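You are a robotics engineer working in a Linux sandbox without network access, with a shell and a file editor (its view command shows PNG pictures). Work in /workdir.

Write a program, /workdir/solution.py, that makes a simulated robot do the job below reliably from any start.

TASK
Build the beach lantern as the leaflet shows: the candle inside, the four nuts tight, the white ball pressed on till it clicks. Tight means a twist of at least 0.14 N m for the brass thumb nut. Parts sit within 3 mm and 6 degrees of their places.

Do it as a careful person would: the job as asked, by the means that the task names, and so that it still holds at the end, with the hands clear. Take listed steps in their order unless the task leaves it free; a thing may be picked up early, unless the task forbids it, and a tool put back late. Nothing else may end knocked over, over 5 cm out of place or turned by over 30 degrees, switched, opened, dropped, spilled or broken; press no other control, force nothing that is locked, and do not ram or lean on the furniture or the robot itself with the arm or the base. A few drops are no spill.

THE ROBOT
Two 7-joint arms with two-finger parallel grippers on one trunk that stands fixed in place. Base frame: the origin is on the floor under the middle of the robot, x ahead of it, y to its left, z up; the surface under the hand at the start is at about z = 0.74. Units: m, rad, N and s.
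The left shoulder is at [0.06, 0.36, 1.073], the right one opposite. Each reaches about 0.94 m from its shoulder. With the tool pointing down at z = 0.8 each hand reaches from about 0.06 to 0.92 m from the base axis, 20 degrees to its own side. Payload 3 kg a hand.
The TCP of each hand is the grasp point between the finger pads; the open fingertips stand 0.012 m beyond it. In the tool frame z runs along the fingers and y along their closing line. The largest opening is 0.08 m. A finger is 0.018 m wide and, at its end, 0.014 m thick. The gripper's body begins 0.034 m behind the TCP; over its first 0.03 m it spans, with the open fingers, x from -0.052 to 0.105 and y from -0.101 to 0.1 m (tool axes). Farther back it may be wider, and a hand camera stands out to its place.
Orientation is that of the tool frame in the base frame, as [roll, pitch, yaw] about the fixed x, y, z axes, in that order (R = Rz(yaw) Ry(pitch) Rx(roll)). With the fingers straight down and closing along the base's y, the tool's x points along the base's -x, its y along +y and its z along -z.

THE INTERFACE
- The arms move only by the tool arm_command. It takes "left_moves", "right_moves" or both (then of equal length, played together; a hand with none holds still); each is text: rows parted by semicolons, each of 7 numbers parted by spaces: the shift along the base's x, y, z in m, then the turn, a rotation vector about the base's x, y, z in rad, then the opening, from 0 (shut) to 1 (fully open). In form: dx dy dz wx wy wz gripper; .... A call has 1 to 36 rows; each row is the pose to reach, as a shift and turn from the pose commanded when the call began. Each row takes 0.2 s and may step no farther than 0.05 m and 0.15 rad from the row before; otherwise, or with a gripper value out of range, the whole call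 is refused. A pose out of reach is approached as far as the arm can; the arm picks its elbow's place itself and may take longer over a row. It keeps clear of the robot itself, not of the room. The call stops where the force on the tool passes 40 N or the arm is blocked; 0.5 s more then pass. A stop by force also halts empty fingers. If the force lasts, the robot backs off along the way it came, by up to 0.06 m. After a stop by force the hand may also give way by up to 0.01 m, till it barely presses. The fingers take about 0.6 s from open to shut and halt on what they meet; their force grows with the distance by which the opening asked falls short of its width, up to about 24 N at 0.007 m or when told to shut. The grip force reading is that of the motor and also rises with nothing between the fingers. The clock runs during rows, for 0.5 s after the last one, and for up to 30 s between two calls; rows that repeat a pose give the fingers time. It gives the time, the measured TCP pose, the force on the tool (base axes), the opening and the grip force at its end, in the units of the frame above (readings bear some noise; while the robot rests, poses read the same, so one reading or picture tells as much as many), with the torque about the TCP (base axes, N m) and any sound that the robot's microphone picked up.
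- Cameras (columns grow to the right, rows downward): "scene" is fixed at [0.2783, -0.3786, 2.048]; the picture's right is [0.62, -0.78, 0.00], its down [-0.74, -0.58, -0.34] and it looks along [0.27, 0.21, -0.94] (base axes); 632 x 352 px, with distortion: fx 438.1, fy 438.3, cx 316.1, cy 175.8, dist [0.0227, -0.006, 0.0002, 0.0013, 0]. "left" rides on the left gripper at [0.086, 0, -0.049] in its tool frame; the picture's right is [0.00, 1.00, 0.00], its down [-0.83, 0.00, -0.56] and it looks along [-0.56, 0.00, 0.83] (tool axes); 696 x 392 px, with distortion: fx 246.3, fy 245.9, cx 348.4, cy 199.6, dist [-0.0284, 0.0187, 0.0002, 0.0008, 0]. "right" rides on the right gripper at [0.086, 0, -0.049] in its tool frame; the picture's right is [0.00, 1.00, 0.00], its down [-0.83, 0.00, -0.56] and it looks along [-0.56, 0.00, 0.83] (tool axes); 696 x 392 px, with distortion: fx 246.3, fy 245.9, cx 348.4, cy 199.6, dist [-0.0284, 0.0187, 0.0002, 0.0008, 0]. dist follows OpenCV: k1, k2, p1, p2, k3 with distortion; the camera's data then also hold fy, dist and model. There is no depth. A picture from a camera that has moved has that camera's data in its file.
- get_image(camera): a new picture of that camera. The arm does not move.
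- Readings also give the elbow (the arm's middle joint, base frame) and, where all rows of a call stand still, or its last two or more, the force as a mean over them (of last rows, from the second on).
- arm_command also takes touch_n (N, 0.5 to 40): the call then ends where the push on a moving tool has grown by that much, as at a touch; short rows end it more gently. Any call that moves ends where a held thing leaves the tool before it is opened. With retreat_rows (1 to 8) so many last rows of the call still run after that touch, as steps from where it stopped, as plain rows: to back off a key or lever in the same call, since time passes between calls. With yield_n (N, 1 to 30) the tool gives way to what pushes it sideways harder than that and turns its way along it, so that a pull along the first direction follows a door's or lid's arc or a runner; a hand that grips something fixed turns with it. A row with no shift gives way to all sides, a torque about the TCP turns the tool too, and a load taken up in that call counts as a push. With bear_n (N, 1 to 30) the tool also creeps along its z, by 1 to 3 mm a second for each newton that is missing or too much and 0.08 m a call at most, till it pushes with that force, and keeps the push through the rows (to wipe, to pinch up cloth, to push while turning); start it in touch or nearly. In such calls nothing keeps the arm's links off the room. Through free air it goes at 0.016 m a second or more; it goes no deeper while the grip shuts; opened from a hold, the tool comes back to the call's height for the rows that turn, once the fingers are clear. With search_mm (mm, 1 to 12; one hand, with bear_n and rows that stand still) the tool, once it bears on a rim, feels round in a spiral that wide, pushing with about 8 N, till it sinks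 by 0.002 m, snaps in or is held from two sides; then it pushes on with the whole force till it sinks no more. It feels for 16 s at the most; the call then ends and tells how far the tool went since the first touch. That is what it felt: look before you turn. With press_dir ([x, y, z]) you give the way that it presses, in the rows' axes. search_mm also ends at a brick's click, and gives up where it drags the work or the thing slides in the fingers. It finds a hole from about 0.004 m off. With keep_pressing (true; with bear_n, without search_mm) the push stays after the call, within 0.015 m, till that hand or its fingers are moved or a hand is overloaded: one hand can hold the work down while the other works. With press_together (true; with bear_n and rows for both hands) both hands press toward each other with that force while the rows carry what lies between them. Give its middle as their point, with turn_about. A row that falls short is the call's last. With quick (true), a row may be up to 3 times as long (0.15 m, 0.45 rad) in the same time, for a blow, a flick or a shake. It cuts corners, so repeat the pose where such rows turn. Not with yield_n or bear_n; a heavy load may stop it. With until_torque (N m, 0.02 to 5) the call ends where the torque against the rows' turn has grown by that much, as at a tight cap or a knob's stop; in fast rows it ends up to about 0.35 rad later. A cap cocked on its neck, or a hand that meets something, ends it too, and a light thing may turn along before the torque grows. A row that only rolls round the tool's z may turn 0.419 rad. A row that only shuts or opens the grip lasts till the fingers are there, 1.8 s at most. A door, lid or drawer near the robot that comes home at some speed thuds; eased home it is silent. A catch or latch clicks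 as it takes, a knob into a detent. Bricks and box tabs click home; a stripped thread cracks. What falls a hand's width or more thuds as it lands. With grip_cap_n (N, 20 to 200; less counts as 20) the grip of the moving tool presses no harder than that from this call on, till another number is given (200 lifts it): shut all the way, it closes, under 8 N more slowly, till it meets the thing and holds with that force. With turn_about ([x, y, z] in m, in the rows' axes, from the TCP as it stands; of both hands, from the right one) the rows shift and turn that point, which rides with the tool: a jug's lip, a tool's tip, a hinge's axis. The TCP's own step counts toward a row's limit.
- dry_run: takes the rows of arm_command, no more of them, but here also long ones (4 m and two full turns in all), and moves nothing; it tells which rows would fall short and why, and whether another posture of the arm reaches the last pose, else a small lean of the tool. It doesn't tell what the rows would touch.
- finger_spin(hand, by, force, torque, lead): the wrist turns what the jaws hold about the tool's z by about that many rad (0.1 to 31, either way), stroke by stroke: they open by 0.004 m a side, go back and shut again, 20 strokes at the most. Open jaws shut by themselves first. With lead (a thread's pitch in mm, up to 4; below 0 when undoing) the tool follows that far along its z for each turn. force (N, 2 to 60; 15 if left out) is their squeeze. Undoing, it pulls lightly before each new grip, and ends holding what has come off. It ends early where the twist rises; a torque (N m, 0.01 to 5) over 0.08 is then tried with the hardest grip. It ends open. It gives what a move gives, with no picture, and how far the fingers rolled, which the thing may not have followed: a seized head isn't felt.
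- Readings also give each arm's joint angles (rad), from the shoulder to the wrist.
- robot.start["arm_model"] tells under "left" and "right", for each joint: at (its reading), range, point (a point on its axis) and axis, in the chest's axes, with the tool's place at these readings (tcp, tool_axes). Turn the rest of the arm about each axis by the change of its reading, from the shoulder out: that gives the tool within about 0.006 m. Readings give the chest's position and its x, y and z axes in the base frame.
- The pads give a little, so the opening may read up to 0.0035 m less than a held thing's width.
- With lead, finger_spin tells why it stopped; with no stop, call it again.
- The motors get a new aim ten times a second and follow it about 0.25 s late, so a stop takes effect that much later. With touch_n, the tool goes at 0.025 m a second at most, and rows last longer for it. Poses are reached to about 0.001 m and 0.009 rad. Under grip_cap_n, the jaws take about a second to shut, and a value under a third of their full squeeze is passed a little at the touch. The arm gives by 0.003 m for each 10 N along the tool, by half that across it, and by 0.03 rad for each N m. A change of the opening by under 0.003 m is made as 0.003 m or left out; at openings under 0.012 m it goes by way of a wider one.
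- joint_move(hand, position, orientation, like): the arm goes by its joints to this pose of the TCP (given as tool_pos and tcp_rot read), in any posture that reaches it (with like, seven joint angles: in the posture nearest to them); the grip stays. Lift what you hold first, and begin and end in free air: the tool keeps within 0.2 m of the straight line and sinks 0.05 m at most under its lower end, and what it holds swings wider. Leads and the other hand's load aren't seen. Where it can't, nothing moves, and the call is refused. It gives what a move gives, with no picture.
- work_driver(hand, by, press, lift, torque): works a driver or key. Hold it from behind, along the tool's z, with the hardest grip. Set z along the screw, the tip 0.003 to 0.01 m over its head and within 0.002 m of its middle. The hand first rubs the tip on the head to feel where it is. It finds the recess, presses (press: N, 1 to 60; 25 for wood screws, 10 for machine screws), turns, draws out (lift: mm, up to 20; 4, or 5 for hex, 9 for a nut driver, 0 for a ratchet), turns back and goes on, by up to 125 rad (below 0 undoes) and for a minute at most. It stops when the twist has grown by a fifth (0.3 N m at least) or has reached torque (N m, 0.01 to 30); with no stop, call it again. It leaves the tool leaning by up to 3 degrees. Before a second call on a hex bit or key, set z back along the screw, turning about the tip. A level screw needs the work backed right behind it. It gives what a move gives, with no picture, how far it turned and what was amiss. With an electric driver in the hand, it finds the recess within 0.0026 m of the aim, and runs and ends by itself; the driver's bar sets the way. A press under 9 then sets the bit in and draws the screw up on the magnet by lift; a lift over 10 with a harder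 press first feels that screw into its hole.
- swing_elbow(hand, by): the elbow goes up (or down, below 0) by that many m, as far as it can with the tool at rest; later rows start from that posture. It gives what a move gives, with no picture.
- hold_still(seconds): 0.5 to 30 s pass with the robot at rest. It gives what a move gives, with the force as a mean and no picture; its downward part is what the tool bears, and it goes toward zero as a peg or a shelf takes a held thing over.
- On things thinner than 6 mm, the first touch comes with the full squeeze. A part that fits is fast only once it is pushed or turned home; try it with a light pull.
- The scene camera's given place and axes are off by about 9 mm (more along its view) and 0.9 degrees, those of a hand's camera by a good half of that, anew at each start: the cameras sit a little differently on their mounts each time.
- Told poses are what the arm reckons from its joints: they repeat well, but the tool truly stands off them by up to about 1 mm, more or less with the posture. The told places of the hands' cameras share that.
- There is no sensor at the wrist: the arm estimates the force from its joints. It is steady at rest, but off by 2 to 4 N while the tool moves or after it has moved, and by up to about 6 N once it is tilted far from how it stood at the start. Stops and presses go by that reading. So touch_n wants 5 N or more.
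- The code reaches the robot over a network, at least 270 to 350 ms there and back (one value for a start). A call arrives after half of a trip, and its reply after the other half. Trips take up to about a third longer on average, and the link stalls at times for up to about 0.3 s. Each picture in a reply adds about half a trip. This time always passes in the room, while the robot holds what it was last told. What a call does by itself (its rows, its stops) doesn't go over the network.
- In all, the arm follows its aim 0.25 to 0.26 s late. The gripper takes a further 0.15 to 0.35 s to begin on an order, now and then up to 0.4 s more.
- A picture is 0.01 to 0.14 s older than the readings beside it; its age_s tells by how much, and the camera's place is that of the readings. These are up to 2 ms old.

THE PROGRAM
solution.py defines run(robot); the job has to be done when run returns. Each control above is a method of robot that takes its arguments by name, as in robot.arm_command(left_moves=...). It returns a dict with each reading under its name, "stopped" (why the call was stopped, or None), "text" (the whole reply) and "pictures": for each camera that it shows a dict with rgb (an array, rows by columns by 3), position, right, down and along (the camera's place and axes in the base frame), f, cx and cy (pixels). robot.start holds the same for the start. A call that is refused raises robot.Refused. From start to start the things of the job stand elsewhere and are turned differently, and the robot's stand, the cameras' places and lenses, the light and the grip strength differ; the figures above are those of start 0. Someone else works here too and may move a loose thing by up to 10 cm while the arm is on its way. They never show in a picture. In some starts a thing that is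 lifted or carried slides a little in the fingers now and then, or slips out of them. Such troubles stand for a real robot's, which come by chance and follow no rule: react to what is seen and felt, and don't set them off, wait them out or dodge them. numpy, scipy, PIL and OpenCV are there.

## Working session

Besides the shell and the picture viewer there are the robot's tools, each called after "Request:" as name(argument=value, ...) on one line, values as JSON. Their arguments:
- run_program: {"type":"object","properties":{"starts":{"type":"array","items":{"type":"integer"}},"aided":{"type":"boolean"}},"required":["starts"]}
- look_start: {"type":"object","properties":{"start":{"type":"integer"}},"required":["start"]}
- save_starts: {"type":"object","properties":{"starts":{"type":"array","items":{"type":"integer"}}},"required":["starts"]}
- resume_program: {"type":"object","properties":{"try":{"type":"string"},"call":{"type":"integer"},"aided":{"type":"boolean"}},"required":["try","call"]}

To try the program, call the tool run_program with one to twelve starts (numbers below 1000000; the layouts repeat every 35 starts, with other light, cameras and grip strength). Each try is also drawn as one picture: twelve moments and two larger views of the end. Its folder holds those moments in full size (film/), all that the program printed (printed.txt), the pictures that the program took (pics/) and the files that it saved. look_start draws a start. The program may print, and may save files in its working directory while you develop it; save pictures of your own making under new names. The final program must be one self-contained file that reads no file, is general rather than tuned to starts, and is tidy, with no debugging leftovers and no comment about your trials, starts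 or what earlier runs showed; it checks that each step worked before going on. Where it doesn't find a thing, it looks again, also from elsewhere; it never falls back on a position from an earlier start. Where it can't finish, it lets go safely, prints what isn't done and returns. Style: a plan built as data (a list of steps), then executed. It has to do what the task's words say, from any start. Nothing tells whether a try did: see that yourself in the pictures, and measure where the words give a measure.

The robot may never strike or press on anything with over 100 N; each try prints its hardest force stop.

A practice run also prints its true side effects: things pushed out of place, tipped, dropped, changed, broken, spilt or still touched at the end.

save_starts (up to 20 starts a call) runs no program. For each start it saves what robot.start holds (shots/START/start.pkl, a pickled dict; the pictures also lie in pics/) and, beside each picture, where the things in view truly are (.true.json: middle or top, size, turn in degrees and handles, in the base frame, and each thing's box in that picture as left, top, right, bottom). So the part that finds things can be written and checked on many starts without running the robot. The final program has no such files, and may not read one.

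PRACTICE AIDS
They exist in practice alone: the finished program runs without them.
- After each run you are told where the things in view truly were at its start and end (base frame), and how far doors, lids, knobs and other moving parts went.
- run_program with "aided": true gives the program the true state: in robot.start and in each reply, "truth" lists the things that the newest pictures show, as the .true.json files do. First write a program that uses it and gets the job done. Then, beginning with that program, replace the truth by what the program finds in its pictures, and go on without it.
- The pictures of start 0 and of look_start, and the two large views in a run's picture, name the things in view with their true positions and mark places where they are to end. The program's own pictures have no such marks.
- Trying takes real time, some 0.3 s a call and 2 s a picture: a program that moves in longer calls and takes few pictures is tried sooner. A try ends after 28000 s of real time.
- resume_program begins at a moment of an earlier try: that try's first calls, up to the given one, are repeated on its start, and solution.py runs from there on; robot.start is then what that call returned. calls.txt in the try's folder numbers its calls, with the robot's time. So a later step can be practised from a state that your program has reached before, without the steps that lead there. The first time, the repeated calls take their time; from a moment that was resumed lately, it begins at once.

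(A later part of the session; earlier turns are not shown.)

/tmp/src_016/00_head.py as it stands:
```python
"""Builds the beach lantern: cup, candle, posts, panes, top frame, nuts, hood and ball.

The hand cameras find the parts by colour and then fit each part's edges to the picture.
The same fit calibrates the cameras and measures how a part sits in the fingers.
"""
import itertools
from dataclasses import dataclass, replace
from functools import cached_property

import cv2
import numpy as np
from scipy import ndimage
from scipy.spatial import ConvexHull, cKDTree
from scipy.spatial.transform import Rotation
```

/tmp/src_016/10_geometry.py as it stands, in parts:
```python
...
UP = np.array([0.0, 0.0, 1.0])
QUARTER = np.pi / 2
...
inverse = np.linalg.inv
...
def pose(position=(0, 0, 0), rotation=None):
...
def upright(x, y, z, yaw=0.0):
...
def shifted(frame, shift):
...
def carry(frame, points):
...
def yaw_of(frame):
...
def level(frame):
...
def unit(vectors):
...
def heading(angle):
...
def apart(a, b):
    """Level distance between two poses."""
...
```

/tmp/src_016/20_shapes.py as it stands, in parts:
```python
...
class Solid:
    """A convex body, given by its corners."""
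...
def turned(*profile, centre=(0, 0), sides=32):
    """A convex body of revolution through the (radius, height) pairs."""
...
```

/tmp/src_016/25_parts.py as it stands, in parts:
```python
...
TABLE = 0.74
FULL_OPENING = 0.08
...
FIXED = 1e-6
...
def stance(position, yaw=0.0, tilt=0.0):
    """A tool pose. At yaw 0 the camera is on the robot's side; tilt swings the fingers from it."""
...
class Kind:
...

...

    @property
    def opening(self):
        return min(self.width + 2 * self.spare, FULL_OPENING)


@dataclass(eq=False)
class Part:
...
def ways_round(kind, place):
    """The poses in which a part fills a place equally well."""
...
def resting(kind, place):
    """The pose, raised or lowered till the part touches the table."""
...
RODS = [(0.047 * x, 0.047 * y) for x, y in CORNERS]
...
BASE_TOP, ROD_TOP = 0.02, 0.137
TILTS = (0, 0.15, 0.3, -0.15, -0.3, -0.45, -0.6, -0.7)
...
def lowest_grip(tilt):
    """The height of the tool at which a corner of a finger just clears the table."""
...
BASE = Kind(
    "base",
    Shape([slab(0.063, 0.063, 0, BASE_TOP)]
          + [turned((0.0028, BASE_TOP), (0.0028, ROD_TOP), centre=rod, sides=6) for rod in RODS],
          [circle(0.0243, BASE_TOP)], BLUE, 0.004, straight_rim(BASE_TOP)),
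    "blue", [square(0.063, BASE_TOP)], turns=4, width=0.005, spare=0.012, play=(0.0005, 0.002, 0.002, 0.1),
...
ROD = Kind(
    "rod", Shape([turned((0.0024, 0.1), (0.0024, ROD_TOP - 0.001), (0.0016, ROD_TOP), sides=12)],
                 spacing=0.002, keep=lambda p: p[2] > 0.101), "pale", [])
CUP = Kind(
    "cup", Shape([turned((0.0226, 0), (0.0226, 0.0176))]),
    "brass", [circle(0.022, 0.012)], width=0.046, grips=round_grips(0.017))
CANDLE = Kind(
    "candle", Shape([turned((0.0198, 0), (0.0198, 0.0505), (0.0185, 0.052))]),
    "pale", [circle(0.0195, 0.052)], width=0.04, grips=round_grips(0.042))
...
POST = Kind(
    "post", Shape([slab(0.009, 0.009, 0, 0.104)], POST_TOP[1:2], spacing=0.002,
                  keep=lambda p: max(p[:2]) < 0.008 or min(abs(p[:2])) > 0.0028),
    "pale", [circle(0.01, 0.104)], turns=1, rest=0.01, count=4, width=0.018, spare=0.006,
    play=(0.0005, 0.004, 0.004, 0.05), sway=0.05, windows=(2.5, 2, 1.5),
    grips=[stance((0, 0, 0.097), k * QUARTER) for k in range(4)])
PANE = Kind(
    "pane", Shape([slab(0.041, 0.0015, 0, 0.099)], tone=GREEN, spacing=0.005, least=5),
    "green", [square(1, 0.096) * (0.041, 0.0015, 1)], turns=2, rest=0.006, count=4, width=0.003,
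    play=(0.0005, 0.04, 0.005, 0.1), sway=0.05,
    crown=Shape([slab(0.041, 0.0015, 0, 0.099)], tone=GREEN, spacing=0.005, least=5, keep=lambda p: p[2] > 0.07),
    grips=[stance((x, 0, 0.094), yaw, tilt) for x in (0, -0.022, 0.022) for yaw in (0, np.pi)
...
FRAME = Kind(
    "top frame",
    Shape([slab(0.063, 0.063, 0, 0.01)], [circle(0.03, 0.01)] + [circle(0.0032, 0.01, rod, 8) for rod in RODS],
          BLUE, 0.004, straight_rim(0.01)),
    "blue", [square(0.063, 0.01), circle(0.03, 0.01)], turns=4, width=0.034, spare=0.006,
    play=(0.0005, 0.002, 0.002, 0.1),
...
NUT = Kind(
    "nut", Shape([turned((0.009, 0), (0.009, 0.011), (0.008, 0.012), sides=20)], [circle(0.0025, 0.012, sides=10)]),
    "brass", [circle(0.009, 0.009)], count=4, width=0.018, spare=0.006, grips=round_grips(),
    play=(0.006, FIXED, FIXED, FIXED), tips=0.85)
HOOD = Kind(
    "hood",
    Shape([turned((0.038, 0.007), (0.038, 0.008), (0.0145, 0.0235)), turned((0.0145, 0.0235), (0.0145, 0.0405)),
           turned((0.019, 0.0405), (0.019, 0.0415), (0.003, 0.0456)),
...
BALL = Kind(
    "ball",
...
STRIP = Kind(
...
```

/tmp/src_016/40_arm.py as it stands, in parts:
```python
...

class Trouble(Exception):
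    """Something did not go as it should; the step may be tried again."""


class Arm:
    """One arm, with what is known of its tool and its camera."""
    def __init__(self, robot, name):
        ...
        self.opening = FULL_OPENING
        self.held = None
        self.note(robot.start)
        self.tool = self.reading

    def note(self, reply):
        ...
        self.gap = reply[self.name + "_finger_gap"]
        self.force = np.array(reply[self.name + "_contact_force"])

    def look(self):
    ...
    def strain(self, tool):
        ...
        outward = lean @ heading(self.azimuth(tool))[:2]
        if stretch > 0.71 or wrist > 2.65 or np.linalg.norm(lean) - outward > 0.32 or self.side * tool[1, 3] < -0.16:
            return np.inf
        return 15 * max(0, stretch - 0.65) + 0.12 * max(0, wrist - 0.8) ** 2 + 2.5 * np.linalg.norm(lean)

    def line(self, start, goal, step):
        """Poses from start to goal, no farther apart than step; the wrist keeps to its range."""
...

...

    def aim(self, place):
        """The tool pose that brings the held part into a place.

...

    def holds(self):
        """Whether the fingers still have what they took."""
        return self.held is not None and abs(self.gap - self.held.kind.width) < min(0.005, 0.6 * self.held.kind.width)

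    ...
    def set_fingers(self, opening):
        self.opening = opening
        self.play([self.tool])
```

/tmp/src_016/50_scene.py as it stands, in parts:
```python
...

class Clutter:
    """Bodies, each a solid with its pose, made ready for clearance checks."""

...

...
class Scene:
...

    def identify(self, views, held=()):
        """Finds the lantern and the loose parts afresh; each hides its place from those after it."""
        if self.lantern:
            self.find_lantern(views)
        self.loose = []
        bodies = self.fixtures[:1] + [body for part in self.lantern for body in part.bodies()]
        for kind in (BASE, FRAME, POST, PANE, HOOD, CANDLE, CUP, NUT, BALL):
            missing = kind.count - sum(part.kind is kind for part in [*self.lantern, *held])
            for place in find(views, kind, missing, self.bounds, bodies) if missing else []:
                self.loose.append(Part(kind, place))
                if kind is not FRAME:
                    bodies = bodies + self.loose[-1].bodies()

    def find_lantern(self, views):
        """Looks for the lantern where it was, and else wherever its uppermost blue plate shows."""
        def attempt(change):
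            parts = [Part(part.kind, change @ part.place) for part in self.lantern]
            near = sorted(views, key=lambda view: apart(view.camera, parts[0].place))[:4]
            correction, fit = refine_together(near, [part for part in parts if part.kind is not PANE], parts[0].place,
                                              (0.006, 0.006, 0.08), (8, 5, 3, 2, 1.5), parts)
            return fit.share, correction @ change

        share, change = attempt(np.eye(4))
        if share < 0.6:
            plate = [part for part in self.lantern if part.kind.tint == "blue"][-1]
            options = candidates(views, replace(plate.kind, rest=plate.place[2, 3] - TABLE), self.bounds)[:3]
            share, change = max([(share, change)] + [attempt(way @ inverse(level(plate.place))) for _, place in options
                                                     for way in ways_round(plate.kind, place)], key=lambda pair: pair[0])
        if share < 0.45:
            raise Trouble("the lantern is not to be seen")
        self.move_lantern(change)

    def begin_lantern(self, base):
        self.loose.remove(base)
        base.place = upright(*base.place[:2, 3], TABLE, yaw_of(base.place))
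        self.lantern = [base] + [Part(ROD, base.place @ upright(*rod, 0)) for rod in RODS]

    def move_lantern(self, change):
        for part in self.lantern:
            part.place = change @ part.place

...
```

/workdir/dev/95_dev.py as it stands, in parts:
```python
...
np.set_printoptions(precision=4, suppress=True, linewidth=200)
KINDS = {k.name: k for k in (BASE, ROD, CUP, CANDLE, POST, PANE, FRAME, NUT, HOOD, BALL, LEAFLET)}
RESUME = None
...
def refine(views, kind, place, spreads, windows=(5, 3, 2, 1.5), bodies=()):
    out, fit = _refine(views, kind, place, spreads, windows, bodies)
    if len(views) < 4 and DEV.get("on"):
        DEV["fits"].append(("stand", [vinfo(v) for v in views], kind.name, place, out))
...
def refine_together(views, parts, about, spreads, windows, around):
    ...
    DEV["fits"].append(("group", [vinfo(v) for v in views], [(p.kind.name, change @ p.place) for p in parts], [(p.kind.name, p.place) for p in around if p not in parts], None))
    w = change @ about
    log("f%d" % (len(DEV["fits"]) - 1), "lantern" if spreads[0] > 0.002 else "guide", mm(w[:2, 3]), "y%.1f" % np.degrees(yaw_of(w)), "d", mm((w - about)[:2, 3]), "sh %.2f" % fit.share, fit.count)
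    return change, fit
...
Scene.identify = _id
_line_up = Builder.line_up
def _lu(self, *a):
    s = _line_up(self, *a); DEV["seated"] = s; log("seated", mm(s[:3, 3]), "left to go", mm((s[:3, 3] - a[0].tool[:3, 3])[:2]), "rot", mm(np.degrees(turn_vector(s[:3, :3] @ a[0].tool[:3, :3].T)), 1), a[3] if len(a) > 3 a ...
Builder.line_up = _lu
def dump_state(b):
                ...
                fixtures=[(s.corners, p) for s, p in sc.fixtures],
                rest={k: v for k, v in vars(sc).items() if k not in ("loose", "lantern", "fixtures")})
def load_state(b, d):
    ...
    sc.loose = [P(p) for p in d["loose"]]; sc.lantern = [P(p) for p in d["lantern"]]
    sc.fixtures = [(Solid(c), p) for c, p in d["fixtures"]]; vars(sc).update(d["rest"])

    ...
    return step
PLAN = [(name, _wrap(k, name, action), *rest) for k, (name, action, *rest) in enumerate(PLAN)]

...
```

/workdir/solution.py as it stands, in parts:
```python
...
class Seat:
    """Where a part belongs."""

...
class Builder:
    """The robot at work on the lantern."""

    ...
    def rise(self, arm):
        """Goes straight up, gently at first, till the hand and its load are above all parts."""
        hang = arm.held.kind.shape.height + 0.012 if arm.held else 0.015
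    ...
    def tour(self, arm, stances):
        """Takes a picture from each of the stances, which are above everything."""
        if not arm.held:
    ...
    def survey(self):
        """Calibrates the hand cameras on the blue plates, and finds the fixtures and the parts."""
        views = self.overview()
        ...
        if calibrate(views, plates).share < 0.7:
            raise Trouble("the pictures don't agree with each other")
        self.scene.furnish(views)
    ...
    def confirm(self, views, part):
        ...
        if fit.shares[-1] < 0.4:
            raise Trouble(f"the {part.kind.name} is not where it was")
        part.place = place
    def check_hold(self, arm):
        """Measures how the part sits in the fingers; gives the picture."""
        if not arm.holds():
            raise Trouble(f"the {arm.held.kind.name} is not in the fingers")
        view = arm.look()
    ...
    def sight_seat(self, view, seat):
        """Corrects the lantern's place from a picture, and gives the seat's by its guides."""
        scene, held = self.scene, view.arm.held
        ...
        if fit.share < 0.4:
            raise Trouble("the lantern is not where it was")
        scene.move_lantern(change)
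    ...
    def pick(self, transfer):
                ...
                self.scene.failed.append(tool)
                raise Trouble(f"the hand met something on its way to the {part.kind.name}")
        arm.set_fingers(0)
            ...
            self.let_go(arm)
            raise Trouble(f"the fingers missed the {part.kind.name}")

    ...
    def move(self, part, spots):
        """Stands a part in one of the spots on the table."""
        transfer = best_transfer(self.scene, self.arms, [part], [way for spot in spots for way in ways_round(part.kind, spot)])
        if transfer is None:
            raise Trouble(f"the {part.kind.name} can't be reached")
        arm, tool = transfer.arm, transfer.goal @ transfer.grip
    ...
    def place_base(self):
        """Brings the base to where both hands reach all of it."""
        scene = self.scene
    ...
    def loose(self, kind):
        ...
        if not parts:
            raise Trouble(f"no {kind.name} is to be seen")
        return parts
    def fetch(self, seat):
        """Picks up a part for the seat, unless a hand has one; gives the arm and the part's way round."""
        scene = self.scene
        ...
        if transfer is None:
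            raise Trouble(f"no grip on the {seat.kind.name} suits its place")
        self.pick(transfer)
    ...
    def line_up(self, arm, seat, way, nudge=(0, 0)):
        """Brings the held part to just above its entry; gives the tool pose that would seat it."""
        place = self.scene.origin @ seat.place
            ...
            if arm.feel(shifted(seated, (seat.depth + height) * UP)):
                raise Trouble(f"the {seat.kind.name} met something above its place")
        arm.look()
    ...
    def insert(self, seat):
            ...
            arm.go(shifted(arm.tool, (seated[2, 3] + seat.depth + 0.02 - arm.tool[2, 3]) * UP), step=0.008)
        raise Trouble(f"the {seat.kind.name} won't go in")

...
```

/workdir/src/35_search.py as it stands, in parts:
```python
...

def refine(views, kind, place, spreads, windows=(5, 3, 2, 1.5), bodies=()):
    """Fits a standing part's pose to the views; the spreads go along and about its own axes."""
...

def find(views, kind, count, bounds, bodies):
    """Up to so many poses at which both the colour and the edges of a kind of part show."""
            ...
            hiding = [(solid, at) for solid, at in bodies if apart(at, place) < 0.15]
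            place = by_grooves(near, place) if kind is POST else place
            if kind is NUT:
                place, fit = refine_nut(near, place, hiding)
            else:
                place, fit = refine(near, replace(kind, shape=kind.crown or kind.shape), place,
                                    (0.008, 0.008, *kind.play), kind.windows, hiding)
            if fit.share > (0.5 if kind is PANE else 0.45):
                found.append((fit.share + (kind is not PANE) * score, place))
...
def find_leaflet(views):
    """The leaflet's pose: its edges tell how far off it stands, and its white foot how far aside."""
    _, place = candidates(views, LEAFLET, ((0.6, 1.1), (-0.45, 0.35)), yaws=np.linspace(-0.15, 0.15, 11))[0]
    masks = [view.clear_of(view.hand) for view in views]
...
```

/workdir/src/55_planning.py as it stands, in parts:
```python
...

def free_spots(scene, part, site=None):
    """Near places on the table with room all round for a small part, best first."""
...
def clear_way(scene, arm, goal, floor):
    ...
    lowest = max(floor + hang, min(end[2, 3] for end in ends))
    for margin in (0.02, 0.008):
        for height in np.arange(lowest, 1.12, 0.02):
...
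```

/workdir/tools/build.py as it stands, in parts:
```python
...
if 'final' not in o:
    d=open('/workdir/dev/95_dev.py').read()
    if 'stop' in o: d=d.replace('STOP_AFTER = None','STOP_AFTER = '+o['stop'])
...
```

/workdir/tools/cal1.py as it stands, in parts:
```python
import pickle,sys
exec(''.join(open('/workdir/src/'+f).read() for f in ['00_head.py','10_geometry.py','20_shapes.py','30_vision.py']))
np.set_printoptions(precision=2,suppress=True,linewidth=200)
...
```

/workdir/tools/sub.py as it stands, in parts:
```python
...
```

```bash
cd /workdir; cat > /tmp/e.py <<'EOF'
exec(open('/workdir/tools/sub.py').read())
# parts
sub('25_parts.py','''    @property
    def middle(self):''','''    @property
    def play(self):
        return self.kind.play if self.stands else (0.002, 0.1, 0.1, FIXED)

    @property
    def middle(self):''')
# search
sub('35_search.py','''            place = by_grooves(near, place) if kind is POST else place
            if kind is NUT:
                place, fit = refine_nut(near, place, hiding)
            else:
                place, fit = refine(near, replace(kind, shape=kind.crown or kind.shape), place,
                                    (0.008, 0.008, *kind.play), kind.windows, hiding)
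''','''            place, fit = refine_found(near, kind, place, hiding)
''','''def find(views, kind, count''','''def refine_found(views, kind, place, bodies):
    """The best fit of a part whose colour shows about there."""
    if kind is NUT:
        return refine_nut(views, place, bodies)
    starts = [by_grooves(views, shifted(place, -drop * UP)) for drop in (0, POST.rest)] if kind is POST else [place]
    seen = replace(kind, shape=kind.crown or kind.shape)
    return max((refine(views, seen, start, (0.008, 0.008, *kind.play), kind.windows, bodies) for start in starts),
               key=lambda pair: pair[1].share)


def find(views, kind, count''',
'''def refine(views, kind, place, spreads''','''def likeliest(views, kind, bounds, yaws=None):
    """The pose of a large thing that has to be there."""
    for _, place in candidates(views, kind, bounds, yaws=yaws):
        return place
    raise Trouble(f"the {kind.name} is not to be seen")


def refine(views, kind, place, spreads''',
'''    _, place = candidates(views, LEAFLET, ((0.6, 1.1), (-0.45, 0.35)), yaws=np.linspace(-0.15, 0.15, 11))[0]''',
'''    place = likeliest(views, LEAFLET, ((0.6, 1.1), (-0.45, 0.35)), np.linspace(-0.15, 0.15, 11))''')
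sub('00_head.py','''from scipy.spatial.transform import Rotation
''','''from scipy.spatial.transform import Rotation


class Trouble(Exception):
    """Something did not go as it should; the step may be tried again."""
''')
# arm
sub('40_arm.py','''class Trouble(Exception):
    """Something did not go as it should; the step may be tried again."""


''','''PITCH_MM = 0.8
TIGHTENING_TORQUE = 0.22


''','''        self.held = None
        self.note''','''        self.held = None
        self.source = None      # the tool pose at which it took what it holds
        self.heard = ""
        self.note''','''        self.force = np.array(reply[self.name + "_contact_force"])
''','''        self.elbow = np.array(reply[self.name + "_elbow"])
        self.heard += reply.get("heard") or ""
''','''        if stretch > 0.71 or wrist > 2.65 or np.linalg.norm(lean) - outward > 0.32 or self.side * tool[1, 3] < -0.16:
''','''        if (stretch > 0.71 or self.stretch(tool) < 0.25 or wrist > 2.65
                or np.linalg.norm(lean) - outward > 0.32 or self.side * tool[1, 3] < -0.16):
''','''    def line(self, start''','''    def vantage(self, place, height):
        """A point at the height, about over a place, that is within easy reach and away from the walls."""
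        x, y = min(place[0, 3], 0.74), self.side * np.clip(self.side * place[1, 3], -0.13, 0.4)
        offset = np.array([x, y]) - self.shoulder[:2]
        return np.append(self.shoulder[:2] + unit(offset) * np.clip(np.linalg.norm(offset), 0.46, 0.7), height)

    def line(self, start''',
'''    def aim(self, place):''','''    def lift_elbow(self):
        """Brings the elbow back up if it has sunk aside, where the forearm could meet a wall."""
        aside = unit(np.cross(UP, carry(self.tool, -0.207 * UP) - self.shoulder))
        if abs((self.elbow - self.shoulder) @ aside) > 0.045:
            self.note(self.robot.swing_elbow(hand=self.name, by=0.3))

    def aim(self, place):''',
'''        return self.held is not None and abs(self.gap - self.held.kind.width) < min(0.005, 0.6 * self.held.kind.width)''',
'''        return self.held is not None and 0.4 * self.held.kind.width < self.gap < self.held.kind.width + 0.005''',
'''        self.opening = opening
        self.play([self.tool])
''','''        self.opening = opening
        self.play([self.tool])

    def spin(self, angle):
        """Screws the nut between the fingers down, and rolls the open hand back.

        Gives the angle that the fingers went, and whether the nut grew tight.
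        """
        rotation = self.tool[:3, :3]
        self.note(self.robot.finger_spin(hand=self.name, by=angle, force=25, torque=TIGHTENING_TORQUE, lead=PITCH_MM))
        rolled, tight = abs(self.reply.get("fingers rolled", 0)), "torque asked for" in (self.reply["stopped"] or "")
        self.opening = NUT.opening
        self.look()
        self.go(pose(self.tool[:3, 3], rotation))
        return rolled, tight
''')
# scene
between('50_scene.py','    def identify(self','    def begin_lantern','''    def identify(self, views, held=()):
        """Finds the lantern and the loose parts afresh; each hides its place from those after it."""
        if self.lantern:
            self.find_lantern(views, [np.eye(4)], self.lantern_guesses(views))
        self.loose = []
        bodies = self.fixtures[:1] + [body for part in self.lantern for body in part.bodies()]
        for kind in (BASE, FRAME, POST, PANE, HOOD, CANDLE, CUP, NUT, BALL):
            missing = self.missing(kind, held)
            for place in find(views, kind, missing, self.bounds, bodies) if missing else []:
                if not self.on_lantern(place):
                    self.loose.append(Part(kind, place))
                    bodies = bodies + self.loose[-1].bodies() * (kind is not FRAME)

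    def missing(self, kind, held=()):
        return kind.count - sum(part.kind is kind for part in [*self.lantern, *self.loose, *held])

    def on_lantern(self, place):
        return bool(self.lantern) and np.abs((inverse(self.origin) @ place)[:2, 3]).max() < 0.06

    def lantern_guesses(self, views):
        """Moves that would bring the lantern's uppermost blue plate to where such a plate shows."""
        plate = [part for part in self.lantern if part.kind.tint == "blue"][-1]
        for _, place in candidates(views, replace(plate.kind, rest=plate.place[2, 3] - TABLE), self.bounds)[:3]:
            yield from (way @ inverse(level(plate.place)) for way in ways_round(plate.kind, place))

    def find_lantern(self, views, likely, unlikely):
        """Corrects the lantern's place, starting from guesses at how it has been moved."""
        def attempt(change):
            parts = [Part(part.kind, change @ part.place) for part in self.lantern]
            near = sorted(views, key=lambda view: apart(view.camera, parts[0].place))[:4]
            correction, fit = refine_together(near, [part for part in parts if part.kind is not PANE], parts[0].place,
                                              (0.005, 0.005, 0.06), (8, 5, 3, 2, 1.5), parts)
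            return fit.share - 0.02 * abs(yaw_of(change)), correction @ change

        results = [attempt(change) for change in likely]
        if max(share for share, _ in results) < 0.62:
            results += [attempt(change) for change in unlikely]
        share, change = max(results, key=lambda pair: pair[0])
        if share < 0.42:
            raise Trouble("the lantern is not to be seen")
        self.move_lantern(change)

    def shows_filled(self, views, seat):
        """Whether the views show a part in the seat."""
        _, fit = refine(views, seat.kind, self.origin @ seat.place, (0.001, 0.001, 0.001, FIXED, FIXED, FIXED),
                        (3, 2, 1.5), [body for part in self.lantern if part is not seat.part for body in part.bodies()])
        return fit.share > FILLED

''')
sub('50_scene.py','class Clutter:','FILLED = 0.2\n\n\nclass Clutter:')
# planning
sub('55_planning.py','''def free_spots(''','''def best_righting(scene, arms, part):
    """The easiest way to tip a toppled part so far that it drops onto its foot when let go, or None."""
    judge = Judge(scene, part)
    leaves = [stance(spot[:3, 3] + 0.018 * UP, yaw, tilt)
              for spot in free_spots(scene, part)[:2] for yaw in np.arange(12) * np.pi / 6 for tilt in TILTS]
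    best = Transfer(np.inf, None, None, None, None)
    for arm, half_turns, askew, tilt in itertools.product(arms, (0, 1), (0, 0.2, -0.2), TILTS):
        take = stance(part.middle, np.arctan2(*part.place[1::-1, 2]) + half_turns * np.pi + askew, tilt)
        take = take @ pose(min(0, (part.middle[2] - TABLE - lowest_grip(tilt)) / np.cos(tilt)) * UP)
        cost = judge.rate(arm, take) + 3 * abs(askew) + scene.misgiving(take)
        grip = inverse(part.place) @ take
        for leave in leaves if cost < best.cost else []:
            goal = leave @ inverse(grip)
            lean = np.arccos(min(1, abs(goal[2, 2])))
            total = cost + judge.rate(arm, leave) + 6 * lean if lean < part.kind.tips else np.inf
            if total < best.cost:
                best = Transfer(total, arm, part, grip, resting(part.kind, goal))
    return best if best.arm else None


def free_spots(''','for margin in (0.02, 0.008):','for margin in (0.02, 0.008, 0.003):')
EOF
python3 /tmp/e.py
cat > src/60_steps.py <<'EOF'


# ---------------------------------------------------------------------------------------------
# The steps
# ---------------------------------------------------------------------------------------------

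LOOKOUTS = {"left": ((0.38, 0.05), (0.68, 0.05), (0.68, 0.2), (0.68, 0.35), (0.38, 0.3)),
            "right": ((0.38, -0.17), (0.68, -0.17), (0.72, -0.38), (0.38, -0.38))}
VARIATIONS = ((0, 0, 0), (0.03, 0.04, 0.25), (-0.03, 0.02, -0.25))                      # ahead, inward, yaw
CIRCUIT = ((0, 0, 0), (-1.4, 0, 0), (0, 0.3, 0.06), (1.4, 0, 0), (0, -0.4, 0.03))       # yaw, tilt, set back
NUDGES = ((0, 0), (0, 0), (0.001, 0), (-0.001, 0), (0, 0.0008), (0, -0.0008))           # along the tool's x and y
HOVER = 0.06
FREE_THREAD = 34        # how far a nut turns on its rod before it nears the frame


@dataclass(eq=False)
class Seat:
    """Where a part belongs."""

    kind: Kind
    place: np.ndarray           # in the base's frame
    entry: float                # height of its underside where it first meets the lantern
    guides: tuple               # the kind of part that it has to meet, and how many of the nearest
    proud: float = 0.0018       # how far above its place a light push may leave it
    straight: bool = False      # whether the fingers have to point straight down
    sight: float = 0.028        # how far above the entry it lets the camera see the guides
    aside: float = 0.0          # how far along the tool's x it is held out of the way for that
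    part: Part = None           # the part that fills it

    @property
    def depth(self):
        return self.entry - self.place[2, 3]


class Builder:
    """The robot at work on the lantern."""

    def __init__(self, robot):
        self.arms = [Arm(robot, "left"), Arm(robot, "right")]
        self.scene = Scene()
        self.overviews = 0
        self.offered = None     # the seat over which a part was last held

    # Getting about

    def steer(self, arm, goal, floor=None):
        arm.lift_elbow()
        if self.scene.fixtures:
            arm.go(*clear_way(self.scene, arm, goal, floor or self.scene.top() + 0.02))
        else:
            arm.go(goal)

    def park(self, but=None):
        for arm in self.arms:
            if arm is not but and apart(arm.tool, arm.home) > 0.01:
                self.steer(arm, arm.home)

    def travel(self, arm, goal, floor=None):
        self.park(but=arm)
        self.steer(arm, goal, floor)

    def rise(self, arm):
        """Goes straight up, gently at first, till the hand and its load are above all parts."""
        hang = arm.held.kind.shape.height + 0.012 if arm.held else 0.015
        lift = self.scene.top() + 0.02 + hang - arm.tool[2, 3]
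        if lift > 0.002:
            gentle = arm.line(arm.tool, shifted(arm.tool, min(lift, 0.03) * UP), 0.01)
            arm.go(shifted(arm.tool, lift * UP), step=0.03, first=gentle)

    # Looking

    def tour(self, arm, stances):
        """Takes a picture from each of the stances, which are above everything."""
        if not arm.held:
            arm.opening = FULL_OPENING
        views = []
        for tool in stances:
            self.travel(arm, tool)
            views.append(arm.look())
        return views

    def overview(self):
        """Pictures of the whole table, from other places than the last time."""
        ahead, inward, yaw = VARIATIONS[self.overviews % len(VARIATIONS)]
        self.overviews += 1
        return [view for arm in self.arms for view in self.tour(
            arm, [stance((x + ahead, y - arm.side * inward, 1.05), yaw) for x, y in LOOKOUTS[arm.name]])]

    def circuit(self, arm, place, height, steps=CIRCUIT):
        """Pictures of one place from several sides."""
        centre = arm.vantage(place, height)
        azimuth = arm.azimuth(pose(centre))
        return self.tour(arm, [stance(centre - back * heading(azimuth), azimuth + yaw, tilt) for yaw, tilt, back in steps])

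    def survey(self):
        """Calibrates the hand cameras on the blue plates, and finds the fixtures and the parts."""
        views = self.overview()
        for arm in self.arms:
            arm.wood = unit(np.median([view.wood for view in views if view.arm is arm], axis=0))
        plates = [(kind, likeliest(views, kind, ((0.3, 1.0), (-0.6, 0.36)))) for kind in (BASE, FRAME)]
        for arm in reversed(self.arms):
            views += self.circuit(arm, plates[0][1], 0.93)
        if calibrate(views, plates).share < 0.7:
            raise Trouble("the pictures don't agree with each other")
        self.scene.furnish(views)
        self.scene.identify(views)
        self.scene.add_racks()

    def look_again(self):
        """Gets the hands clear and finds everything anew."""
        for arm in self.arms:
            if arm.held and not arm.holds():
                self.let_go(arm)
            self.rise(arm)
        if self.scene.fixtures:
            self.scene.identify(self.overview(), self.in_hand())

    def in_hand(self):
        return [arm.held for arm in self.arms if arm.held]

    def loose(self, kind):
        parts = self.scene.of_kind(kind)
        if not parts:
            raise Trouble(f"no {kind.name} is to be seen")
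        return parts

    def confirm(self, views, part):
        """Corrects a loose part's place from close by."""
        bodies = self.scene.bodies(without=part)
        place, fit = refine(views, part.kind, part.place, (0.004, 0.004, *part.play), (8, 5, 3, 2, 1.5), bodies)
        if fit.shares[-1] < 0.4:
            raise Trouble(f"the {part.kind.name} is not where it was")
        if part.kind is NUT and abs(refine_nut(views, place, bodies)[0][:3, 2] @ place[:3, 2]) < 0.93:
            raise Trouble("the nut does not lie as it did")
        part.place = place

    def check_hold(self, arm):
        """Measures how the part sits in the fingers; gives the picture."""
        if not arm.holds():
            raise Trouble(f"the {arm.held.kind.name} is not in the fingers")
        view = arm.look()
        arm.held.place, _ = refine_held(view, arm.held.kind, arm.held.place)
        return view

    def sight_seat(self, view, seat):
        """Corrects the lantern's place from a picture, and gives the seat's by its guides."""
        scene = self.scene
        around = scene.lantern + ([Part(view.held.kind, view.tool @ view.arm.held.place)] if view.held else [])
        change, fit = refine_together([view], [part for part in scene.lantern if part.kind is not PANE], scene.origin,
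                                      (0.003, 0.003, 0.02), (6, 4, 3, 2, 1.5), around)
        if fit.share < 0.4:
            raise Trouble("the lantern is not where it was")
        scene.move_lantern(change)
        place = scene.origin @ seat.place
        kind, count = (seat.kind, 1) if seat.part else seat.guides
        guides = sorted((part for part in scene.lantern if part.kind is kind), key=lambda part: apart(part.place, place))
        change, _ = refine_together([view], guides[:count], place, (0.001, 0.001, 0.01 if count > 1 else FIXED),
                                    (3, 2, 1.5), around)
        return change @ place

    def follow_lantern(self, arm, seat):
        """Finds the lantern after the hand round a nut may have dragged it; gives the angle that it turned."""
        view = arm.look()
        before, nut = self.scene.origin, (self.scene.origin @ seat.place)[:2, 3]
        guesses = [upright(*view.tool[:2, 3], 0, angle) @ pose((*-nut, 0)) for angle in np.arange(0.16, -1.2, -0.08)]
        self.scene.find_lantern([view], guesses[1:4], guesses[:1] + guesses[4:])
        return abs(yaw_of(self.scene.origin @ inverse(before)))

    # Handling loose parts

    def pick(self, transfer):
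        arm, part = transfer.arm, transfer.part
        arm.opening = part.kind.opening
        self.travel(arm, shifted(part.settled @ transfer.grip, HOVER * UP))
        views = []
        for height in (0.02, 0):
            views.append(arm.look())
            self.confirm(views, part)
            tool = part.settled @ transfer.grip
            if arm.feel(shifted(tool, height * UP)):
                self.scene.failed.append(tool)
                raise Trouble(f"the hand met something on its way to the {part.kind.name}")
        arm.set_fingers(0)
        self.scene.loose.remove(part)
        arm.held, arm.source = Part(part.kind, inverse(transfer.grip)), tool
        if not arm.holds():
            self.scene.failed.append(tool)
            raise Trouble(f"the fingers missed the {part.kind.name}")

    def let_go(self, arm):
        arm.set_fingers(arm.held.kind.opening)
        arm.held = None

    def set_down(self, arm, tool):
        """Lowers the held part at about the tool pose till it is borne, and leaves it there."""
        self.travel(arm, shifted(tool, 0.035 * UP), TABLE + 0.035)
        arm.feel(shifted(tool, -0.004 * UP), step=0.002)
        self.let_go(arm)
        self.rise(arm)

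    def put_back(self):
        for arm in self.arms:
            if arm.held:
                self.set_down(arm, arm.source)

    def move(self, part, spots):
        """Stands a part in one of the spots on the table."""
        transfer = best_transfer(self.scene, self.arms, [part], [way for spot in spots for way in ways_round(part.kind, spot)])
        if transfer is None:
            raise Trouble(f"the {part.kind.name} can't be reached")
        self.pick(transfer)
        self.set_down(transfer.arm, transfer.goal @ transfer.grip)
        part.place = transfer.goal
        self.scene.loose.append(part)
        self.confirm([transfer.arm.look()], part)

    def stand_up(self, part):
        transfer = best_righting(self.scene, self.arms, part)
        if transfer is None:
            raise Trouble(f"the toppled {part.kind.name} can't be reached")
        self.pick(transfer)
        self.set_down(transfer.arm, transfer.goal @ transfer.grip)
        self.look_again()

    def fetch(self, seat):
        """Picks up a part for the seat, unless a hand has one; gives the arm and the part's way round."""
        scene = self.scene
        for _ in range(4):
            place = scene.origin @ seat.place
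            goals = ways_round(seat.kind, place)
            for arm in self.arms:
                if arm.held:
                    judge = Judge(scene, arm.held)
                    cost, k = min((judge.rate(arm, goal @ inverse(arm.held.place)), k) for k, goal in enumerate(goals))
                    if cost < np.inf and abs(arm.source[2, 2] - arm.held.place[2, 2]) < 0.05:
                        return arm, inverse(place) @ goals[k]
                    self.put_back()
                    self.look_again()
            parts = self.loose(seat.kind)
            transfer = best_transfer(scene, self.arms, [part for part in parts if part.stands], goals, seat.straight)
            if transfer:
                self.pick(transfer)
                self.rise(transfer.arm)
                return transfer.arm, inverse(place) @ transfer.goal
            if parts[0].stands:
                self.move(parts[0], free_spots(scene, parts[0])[:3])
            else:
                self.stand_up(parts[0])
        raise Trouble(f"no grip on the {seat.kind.name} suits its place")

    # Working on the lantern

    def line_up(self, arm, seat, way, nudge):
        """Brings the held part to just above its entry; gives the tool pose that would seat it."""
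        place = self.scene.origin @ seat.place
        seated = place @ way @ inverse(arm.held.place) @ pose((seat.aside, 0, 0))
        self.travel(arm, shifted(seated, (self.scene.top() + seat.sight + 0.002 - place[2, 3]) * UP))
        self.offered = seat
        for height, aside in ((seat.sight, seat.aside), (0.006, 0)):
            place = self.sight_seat(self.check_hold(arm), seat)
            seated = arm.aim(place @ way) @ pose((nudge[0] + aside, nudge[1], 0))
            if arm.feel(shifted(seated, (seat.depth + height) * UP)):
                raise Trouble(f"the {seat.kind.name} met something above its place")
        arm.look()
        return arm.aim(place @ way) @ pose((*nudge, 0))

    def offer(self, seat):
        """Lowers a part into the seat as far as a light push takes it; gives the arm that holds it."""
        arm, way = self.fetch(seat)
        for nudge in NUDGES:
            seated = self.line_up(arm, seat, way, nudge)
            if not arm.feel(shifted(seated, (seat.depth - 0.006) * UP), step=0.0015):
                arm.feel(shifted(seated, -0.006 * UP), step=0.003, force=10)
            if arm.look().tool[2, 3] - seated[2, 3] < seat.proud:
                return arm
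            arm.go(shifted(arm.tool, (seated[2, 3] + seat.depth + 0.02 - arm.tool[2, 3]) * UP), step=0.008)
        raise Trouble(f"the {seat.kind.name} won't go in")

    def accept(self, views, seat):
        """Counts the seat's part to the lantern, if the views show it there."""
        if self.scene.shows_filled(views, seat):
            seat.part = Part(seat.kind, self.scene.origin @ seat.place)
            self.scene.lantern.append(seat.part)

    def is_filled(self, seat):
        """Whether the seat has its part; looks, if the part has gone missing over it."""
        if not seat.part and self.offered is seat and self.scene.missing(seat.kind, self.in_hand()):
            place = self.scene.origin @ seat.place
            arm = min(self.arms, key=lambda arm: np.linalg.norm(arm.shoulder - place[:3, 3]))
            self.accept(self.circuit(arm, place, self.scene.top() + 0.07, CIRCUIT[::2]), seat)
        return seat.part is not None

    def leave(self, arm, seat):
        """Takes the open hand off a part, and checks that the part has stayed in its seat."""
        arm.go(shifted(arm.tool, 0.012 * UP), step=0.006)
        views = [arm.look()]
        self.rise(arm)
        self.accept(views + [arm.look()], seat)
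        if not seat.part:
            raise Trouble(f"the {seat.kind.name} does not show in its place")

    def hover(self, seat, height, opening):
        """Brings the handier hand straight down to a height over the origin of a seat's part."""
        judge = Judge(self.scene, seat.part)
        cost, arm, tool = min(((judge.rate(arm, tool), arm, tool) for arm in self.arms for tool in
                               (stance(seat.part.place[:3, 3] + height * UP, yaw) for yaw in np.arange(24) * np.pi / 12)),
                              key=lambda option: option[0])
        if cost == np.inf:
            raise Trouble(f"the {seat.kind.name} can't be reached")
        arm.opening = FULL_OPENING / 2
        self.travel(arm, shifted(tool, 0.04 * UP))
        for above in (0.02, 0):
            place = self.sight_seat(arm.look(), seat)
            arm.opening = arm.opening if above else opening
            if arm.feel(pose(place[:3, 3] + (height + above) * UP, tool[:3, :3])):
                raise Trouble(f"the hand met something on its way to the {seat.kind.name}")
        return arm

    # The steps of the plan

    def place_base(self):
        """Brings the base to where both hands reach all of it."""
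        scene = self.scene
        if self.in_hand():
            self.put_back()
            self.look_again()
        base = self.loose(BASE)[0]
        for site, in_the_way in building_sites(scene, base)[:1]:
            for part in in_the_way:
                self.move(part, free_spots(scene, part, site)[:3])
            if apart(site, base.place) > 0.001:
                self.move(base, [site])
            return scene.begin_lantern(base)
        raise Trouble("there is no room to build in")

    def insert(self, seat):
        if not self.is_filled(seat):
            arm = self.offer(seat)
            self.let_go(arm)
            self.leave(arm, seat)

    def screw_on(self, seat):
        """Runs a nut down its rod till it is just short of the frame."""
        if self.is_filled(seat):
            return
        arm = self.offer(seat)
        arm.held = None
        remaining = FREE_THREAD
        for _ in range(4):
            rolled, tight = arm.spin(min(remaining, 18))
            remaining -= rolled
            if tight or remaining < 0.5:
                break
        self.follow_lantern(arm, seat)
        self.leave(arm, seat)

    def tighten(self, seat):
        """Turns a nut by short strokes till it has been found tight twice in a row."""
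        arm = self.hover(seat, lowest_grip(0) + 0.0005, NUT.opening)
        tight_before = False
        for _ in range(20):
            rolled, tight = arm.spin(1.0)
            if self.follow_lantern(arm, seat) > 0.4:
                raise Trouble("the lantern turns with the nut")
            if tight and tight_before and rolled < 0.3:
                return self.rise(arm)
            tight_before = tight
        raise Trouble("the nut does not grow tight")

    def press_home(self, seat):
        """Presses on the ball with the shut fingertips till it clicks."""
        def clicked():
            return any("snap" in arm.heard for arm in self.arms)

        if not clicked():
            arm = self.hover(seat, seat.kind.shape.height + 0.024, 0)
            for force in (28, 36):
                if not clicked():
                    arm.feel(shifted(arm.tool, -0.03 * UP), step=0.0015, force=force)
            self.rise(arm)
        if not clicked():
            raise Trouble("no click was heard")

    def withdraw(self):
        """Puts back whatever a hand holds, and takes the hands away."""
        for arm in self.arms:
            if arm.held and not arm.holds():
                self.let_go(arm)
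            self.rise(arm)
        self.put_back()
        self.park()
EOF
cat > src/90_run.py <<'EOF'


# ---------------------------------------------------------------------------------------------
# The plan, in the leaflet's order
# ---------------------------------------------------------------------------------------------

TRIES = 5


def plan():
    """The steps, each with what it does in words, its action and the action's arguments."""
    cup = Seat(CUP, pose(0.017 * UP), BASE_TOP, (BASE, 1))
    candle = Seat(CANDLE, pose(0.0185 * UP), 0.035, (CUP, 1))
    posts = [Seat(POST, upright(*rod, 0.016, (k + 2) * QUARTER), ROD_TOP, (ROD, 1)) for k, rod in enumerate(RODS)]
    panes = [Seat(PANE, upright(0, 0, BASE_TOP, k * QUARTER) @ pose((0, 0.047, 0)), 0.12, (POST, 2)) for k in range(4)]
    frame = Seat(FRAME, pose(0.12 * UP), ROD_TOP, (ROD, 4), sight=0.04, aside=-0.026)
    nuts = [Seat(NUT, pose((*RODS[k], 0.13)), ROD_TOP, (ROD, 1), proud=0.0063, straight=True, sight=0.018)
            for k in (0, 2, 1, 3)]
    hood = Seat(HOOD, pose(0.123 * UP), 0.13, (FRAME, 1))
    ball = Seat(BALL, pose(0.1686 * UP), 0.179, (HOOD, 1), proud=0.005, straight=True)
    return [
        ("look over the table", Builder.survey),
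        ("bring the base within reach", Builder.place_base),
        ("set the cup into the base", Builder.insert, cup),
        ("stand the candle in the cup", Builder.insert, candle),
        *[(f"slide post {k} over its rod", Builder.insert, post) for k, post in enumerate(posts, 1)],
        *[(f"slide pane {k} into its grooves", Builder.insert, pane) for k, pane in enumerate(panes, 1)],
        ("lay the top frame on", Builder.insert, frame),
        *[(f"screw nut {k} on", Builder.screw_on, nut) for k, nut in enumerate(nuts, 1)],
        *[(f"tighten nut {k}", Builder.tighten, nut) for k, nut in enumerate(nuts, 1)],
        ("set the hood into the frame", Builder.insert, hood),
        ("set the ball on the hood's pin", Builder.insert, ball),
        ("press the ball till it clicks", Builder.press_home, ball),
        ("take the hands away", Builder.withdraw),
    ]


def carry_out(robot, builder, name, action, *arguments):
    """Does a step, looking anew before each further try; tells whether it got done."""
    for attempt in range(TRIES):
        try:
            if attempt:
                builder.look_again()
            action(builder, *arguments)
            return True
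        except (Trouble, robot.Refused) as trouble:
            print(f"Could not {name}: {trouble}.")
    return False


def run(robot):
    builder = Builder(robot)
    steps = plan()
    for k, step in enumerate(steps):
        if not carry_out(robot, builder, *step):
            carry_out(robot, builder, *steps[-1])
            print("Not done: " + "; ".join(name for name, *_ in steps[k:-1] or steps[-1:]) + ".")
            return
    print("The lantern is built.")
EOF
```

```text
(no output)
```

```bash
cd /workdir; wc -l src/60_steps.py src/90_run.py; cat > /tmp/e.py <<'EOF'
exec(open('/workdir/tools/sub.py').read())
sub('60_steps.py','''                    if cost < np.inf and abs(arm.source[2, 2] - arm.held.place[2, 2]) < 0.05:''',
'''                    if cost < np.inf and (not seat.straight or arm.held.place[2, 2] < -0.998):''')
D='/workdir/dev/95_dev.py'
sub(D,'HOOD, BALL, LEAFLET)}','HOOD, BALL, LEAFLET, STRIP)}',
'''    if len(views) < 4 and DEV.get("on"):''','''    if len(views) < 4 and DEV.get("on") and not DEV.get("quiet"):''',
'''    w = change @ about
    log(''','''    w = change @ about
    if not DEV.get("quiet"): log(''',
'''_line_up = Builder.line_up''','''def _quiet(f, tell):
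    def g(*a):
        q = DEV.get("quiet"); DEV["quiet"] = True
        try: out = f(*a)
        finally: DEV["quiet"] = q
        if not q and DEV.get("on"): tell(out, *a)
        return out
    return g
refine_nut = _quiet(refine_nut, lambda out, views, *a: len(views) < 4 and log("nut axis z %.2f sh %.2f dark %.2f" % (out[0][2, 2], out[1].share, bore_darkness(views, out[0]))))
Scene.find_lantern = _quiet(Scene.find_lantern, lambda out, sc, *a: log("f%d" % (len(DEV["fits"]) - 1), "LANTERN", mm(sc.origin[:2, 3]), "y%.1f" % np.degrees(yaw_of(sc.origin))))
_offer = Builder.offer
def _of(self, seat):
    arm = _offer(self, seat); log("PROUD %s %.1f" % (seat.kind.name, 1e3 * (arm.tool[2, 3] - DEV["seated"][2, 3]))); return arm
Builder.offer = _of
_filled = Scene.shows_filled
def _fi(self, views, seat):
    DEV["quiet"] = True
    place = self.origin @ seat.place
    out, fit = _refine(views, seat.kind, place, (0.001, 0.001, 0.001, FIXED, FIXED, FIXED), (3, 2, 1.5), [b for p in self.lantern for b in p.bodies()])
    DEV["fits"].append(("stand", [vinfo(v) for v in views], seat.kind.name, place, out))
    ok = _filled(self, views, seat); DEV["quiet"] = False
    log("f%d" % (len(DEV["fits"]) - 1), "FILLED", seat.kind.name, ok, "%.2f" % fit.share, np.round(fit.shares, 2), fit.count, "d", mm((out - place)[:3, 3])); return ok
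Scene.shows_filled = _fi
_line_up = Builder.line_up''',
'''a[3] if len(a) > 3 and any(a[3]) else ""''','''a[3] if any(a[3]) else ""''',
'''rest={k: v''','''overviews=b.overviews, rest={k: v''',
'''vars(sc).update(d["rest"])''','''vars(sc).update(d["rest"]); b.overviews = d.get("overviews", 1)''')
between(D,'PLAN = [(name, _wrap',None,'''_plan, _run = plan, run
def run(robot):
    steps = [(name, _wrap(k, name, action), *rest) for k, (name, action, *rest) in enumerate(_plan())]
    first = 0
    if RESUME:
        first, calls, state = pickle.loads(zlib.decompress(base64.b64decode(RESUME)))
        DEV["calls"] = calls; DEV["on"] = True
        init = Builder.__init__
        def resumed(self, robot):
            init(self, robot); load_state(self, state)
            for _, _, *rest in steps[:first]:
                for seat in rest:
                    seat.part = min((p for p in self.scene.lantern if p.kind is seat.kind), key=lambda p: apart(p.place, self.scene.origin @ seat.place))
        Builder.__init__ = resumed
    globals()["plan"] = lambda: steps[first:STOP_AFTER] + steps[-1:] * bool(STOP_AFTER)
    _run(Counted(robot))
    log("END")
''')
EOF
python3 /tmp/e.py
cat > tools/plan.py <<'EOF'
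"""plan.py [layouts]: the real Builder with ideal arms on the saved scenes"""
exec(open('/workdir/tools/data.py').read())
KINDS={k.name:k for k in (BASE,CUP,CANDLE,POST,PANE,FRAME,NUT,HOOD,BALL)}
class R:
    start={f'{h}_{k}':v for h in('left','right') for k,v in (('tool_pos',[0.38,0.38 if h=='left' else -0.38,1.05]),('tcp_rot',[np.pi,0,np.pi]),('finger_gap',0.08),('elbow',[0,0,0]))}
OUT=[]
def _play(s,poses,**o):
    worst=max(s.stretch(p) for p in poses)
    if worst>0.715: OUT.append('STRETCH%.2f'%worst)
    s.tool=s.reading=poses[-1]; return False
class FV:
    def __init__(s,arm): s.tool=arm.tool; s.arm=arm
Arm.play=_play; Arm.look=lambda s:FV(s); Arm.holds=lambda s:s.held is not None; Arm.lift_elbow=lambda s:None
def _spin(s,a): return (0.1,True)
Arm.spin=_spin
Builder.confirm=lambda *a:None; Builder.check_hold=lambda s,arm:None; Builder.sight_seat=lambda s,v,seat:s.scene.origin@seat.place
Builder.follow_lantern=lambda *a:0; Scene.shows_filled=lambda *a:True; Scene.identify=lambda *a:None
_pick=Builder.pick
def pick(s,t):
    if t.cost>2.2 or VERB: OUT.append('%s %s%.1f'%(t.part.kind.name[-4:],t.arm.name[0],t.cost))
    s.last=t; _pick(s,t)
Builder.pick=pick
_move=Builder.move
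def move(s,p,spots):
    if p.kind is not BASE: OUT.append('move %s %.2f,%.2f'%(p.kind.name[-4:],*p.place[:2,3]))
    else: OUT.append('site %.2f,%.2f'%tuple(spots[0][:2,3]))
    _move(s,p,spots)
Builder.move=move
_su=Builder.stand_up
def su(s,p):
    _su(s,p); g=s.last.goal; OUT.append('right %.0f>%.0f'%(np.degrees(np.arccos(abs(p.place[2,2]))),np.degrees(np.arccos(min(1,abs(g[2,2]))))))
    s.scene.loose.append(Part(NUT,upright(*g[:2,3],TABLE)))
Builder.stand_up=su
_ph=Builder.press_home
def ph(s,seat):
    try: _ph(s,seat)
    except Trouble as e:
        if 'click' not in str(e): raise
Builder.press_home=ph
VERB=os.environ.get('V')
def scene(s):
    d=pickle.load(open(f'/workdir/tools/scenes/{s}.pkl','rb')); sc=Scene(); sc.bounds=d['bounds']; sc.fixtures=[(Solid(c),p) for c,p in d['fixtures']]
    sc.loose=[Part(KINDS[n],p) for n,p in d['parts']]; return sc
def job(s):
    t0=time.time(); OUT.clear(); b=Builder(R); b.scene=scene(s)
    for name,action,*args in plan()[1:]:
        try: action(b,*args)
        except Trouble as e:
            OUT.append('FAIL %s: %s %s'%(name,e,[p.place[:2,3] for p in b.scene.of_kind(args[0].kind)] if args else '')); break
    return '%d %s %.0fs'%(s,'|'.join(OUT),time.time()-t0)
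if __name__=='__main__':
    import multiprocessing as mp
    for r in mp.Pool(2).imap(job,[int(a) for a in sys.argv[1:]] or [s for s in range(35) if os.path.exists(f'/workdir/tools/scenes/{s}.pkl')]): print(r,flush=True)
EOF
python3 tools/build.py; timeout 570 python3 tools/plan.py 2>&1 | cut -c1-250
```

```text
  391 src/60_steps.py
   59 src/90_run.py
  450 total
0 move ndle 0.49,-0.05|site 0.51,0.01|move nut 0.81,-0.03|nut r2.3|move nut 0.88,-0.34|FAIL screw nut 4 on: the nut can't be reached [array([ 0.883, -0.343])] 4s
1 site 0.44,0.04|move ndle 0.84,-0.50|pane l2.5 5s
2 move nut 0.49,-0.03|site 0.51,0.02|move cup 0.60,-0.15 7s
3 site 0.52,-0.02|move ball 0.88,-0.46|ball r3.3 6s
4 site 0.44,0.04|move post 0.58,0.09|FAIL slide post 4 over its rod: the post can't be reached [array([0.577, 0.085])] 2s
5 site 0.49,0.05|nut r8.7|STRETCH0.72|right 89>41|hood r3.4 5s
6 site 0.52,-0.02|move nut 0.81,-0.10 6s
7 move nut 0.55,-0.06|site 0.62,-0.04|move nut 0.83,-0.09 6s
8 site 0.50,-0.02 4s
9 site 0.47,0.03|move nut 0.87,-0.12|nut r2.7|hood r4.1 5s
10 move nut 0.88,-0.30|nut r4.6 5s
11 move ndle 0.53,-0.10|site 0.47,-0.09|move nut 0.87,-0.36 6s
12 site 0.44,-0.08|right 31>5|move nut 0.90,-0.30|nut r3.5|move ball 0.85,-0.37 6s
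13 site 0.44,-0.08|move nut 0.90,-0.34|nut r4.0|hood r3.3 6s
14 site 0.44,-0.09|move post 0.49,0.05 6s
15 site 0.44,-0.08 6s
16 site 0.52,-0.02|move nut 0.82,-0.05|nut r2.4 6s
17 site 0.46,0.05|move nut 0.88,-0.35|nut r4.1 5s
18 site 0.51,0.01|move nut 0.78,0.03|FAIL screw nut 2 on: the nut can't be reached [array([0.775, 0.028]), array([ 0.86 , -0.008]), array([ 0.727, -0.309])] 4s
19 move nut 0.53,-0.03|site 0.44,0.02 6s
20 site 0.44,-0.08 6s
21 site 0.52,-0.04|move nut 0.87,0.27 5s
22 site 0.46,0.03|move nut 0.88,0.24|nut l2.7 6s
23 move nut 0.52,0.01|site 0.47,-0.03|FAIL screw nut 4 on: the toppled nut can't be reached [array([ 0.779, -0.246])] 4s
24 site 0.44,-0.07 5s
25 move ndle 0.43,-0.05|site 0.45,-0.01|move nut 0.82,0.12|move nut 0.78,0.00 7s
26 move nut 0.46,0.04|site 0.49,0.03|move ball 0.69,-0.55 6s
27 move cup 0.50,-0.09|site 0.51,-0.07|move nut 0.89,0.23|nut l3.5|move ball 0.89,-0.41|ball r2.5 5s
28 site 0.48,-0.02|move ball 0.90,-0.40|ball r3.8 5s
30 site 0.44,-0.03 5s
31 move nut 0.47,0.03|site 0.48,0.04|move ndle 0.90,-0.37|ndle r4.4|nut l7.6|right 89>48 6s
32 site 0.48,-0.03|move cup 0.90,-0.34|cup r3.3|move ndle 0.90,-0.43|ndle r2.3|move ball 0.81,-0.04|ball r2.3 7s
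33 site 0.44,-0.08|move cup 0.88,-0.36|cup r2.6 6s
34 move nut 0.51,-0.08|site 0.54,-0.03 4s
```

```bash
cd /workdir; cat > tools/top.py <<'EOF'
exec(open('/workdir/tools/plan.py').read().split("if __name__")[0])
def top(sc,extra=()):
    im=np.full((520,760,3),255,'u1')
    px=lambda P:np.c_[380-(P[:,1]+0.08)*680,500-(P[:,0]-0.28)*680].round().astype(np.int32)
    for col,B in(((150,150,150),sc.fixtures),((200,0,0),[b for p in sc.lantern for b in p.bodies()]),((0,0,200),[b for p in sc.loose for b in p.bodies()]),((0,150,0),extra)):
        for so,pl in B: cv2.polylines(im,[cv2.convexHull(px(carry(pl,so.corners)))],True,col,1,cv2.LINE_AA)
    return im
def until_fail(s):
    b=Builder(R); b.scene=scene(s)
    for name,action,*args in plan()[1:]:
        try: action(b,*args)
        except Trouble as e: break
    return b
if __name__=='__main__':
    mont([top(until_fail(int(s)).scene) for s in sys.argv[1:]],'/workdir/view/a.png',2,1.0,sys.argv[1:])
EOF
python3 tools/top.py 0 4 18 23
```

```text
(no output)
```

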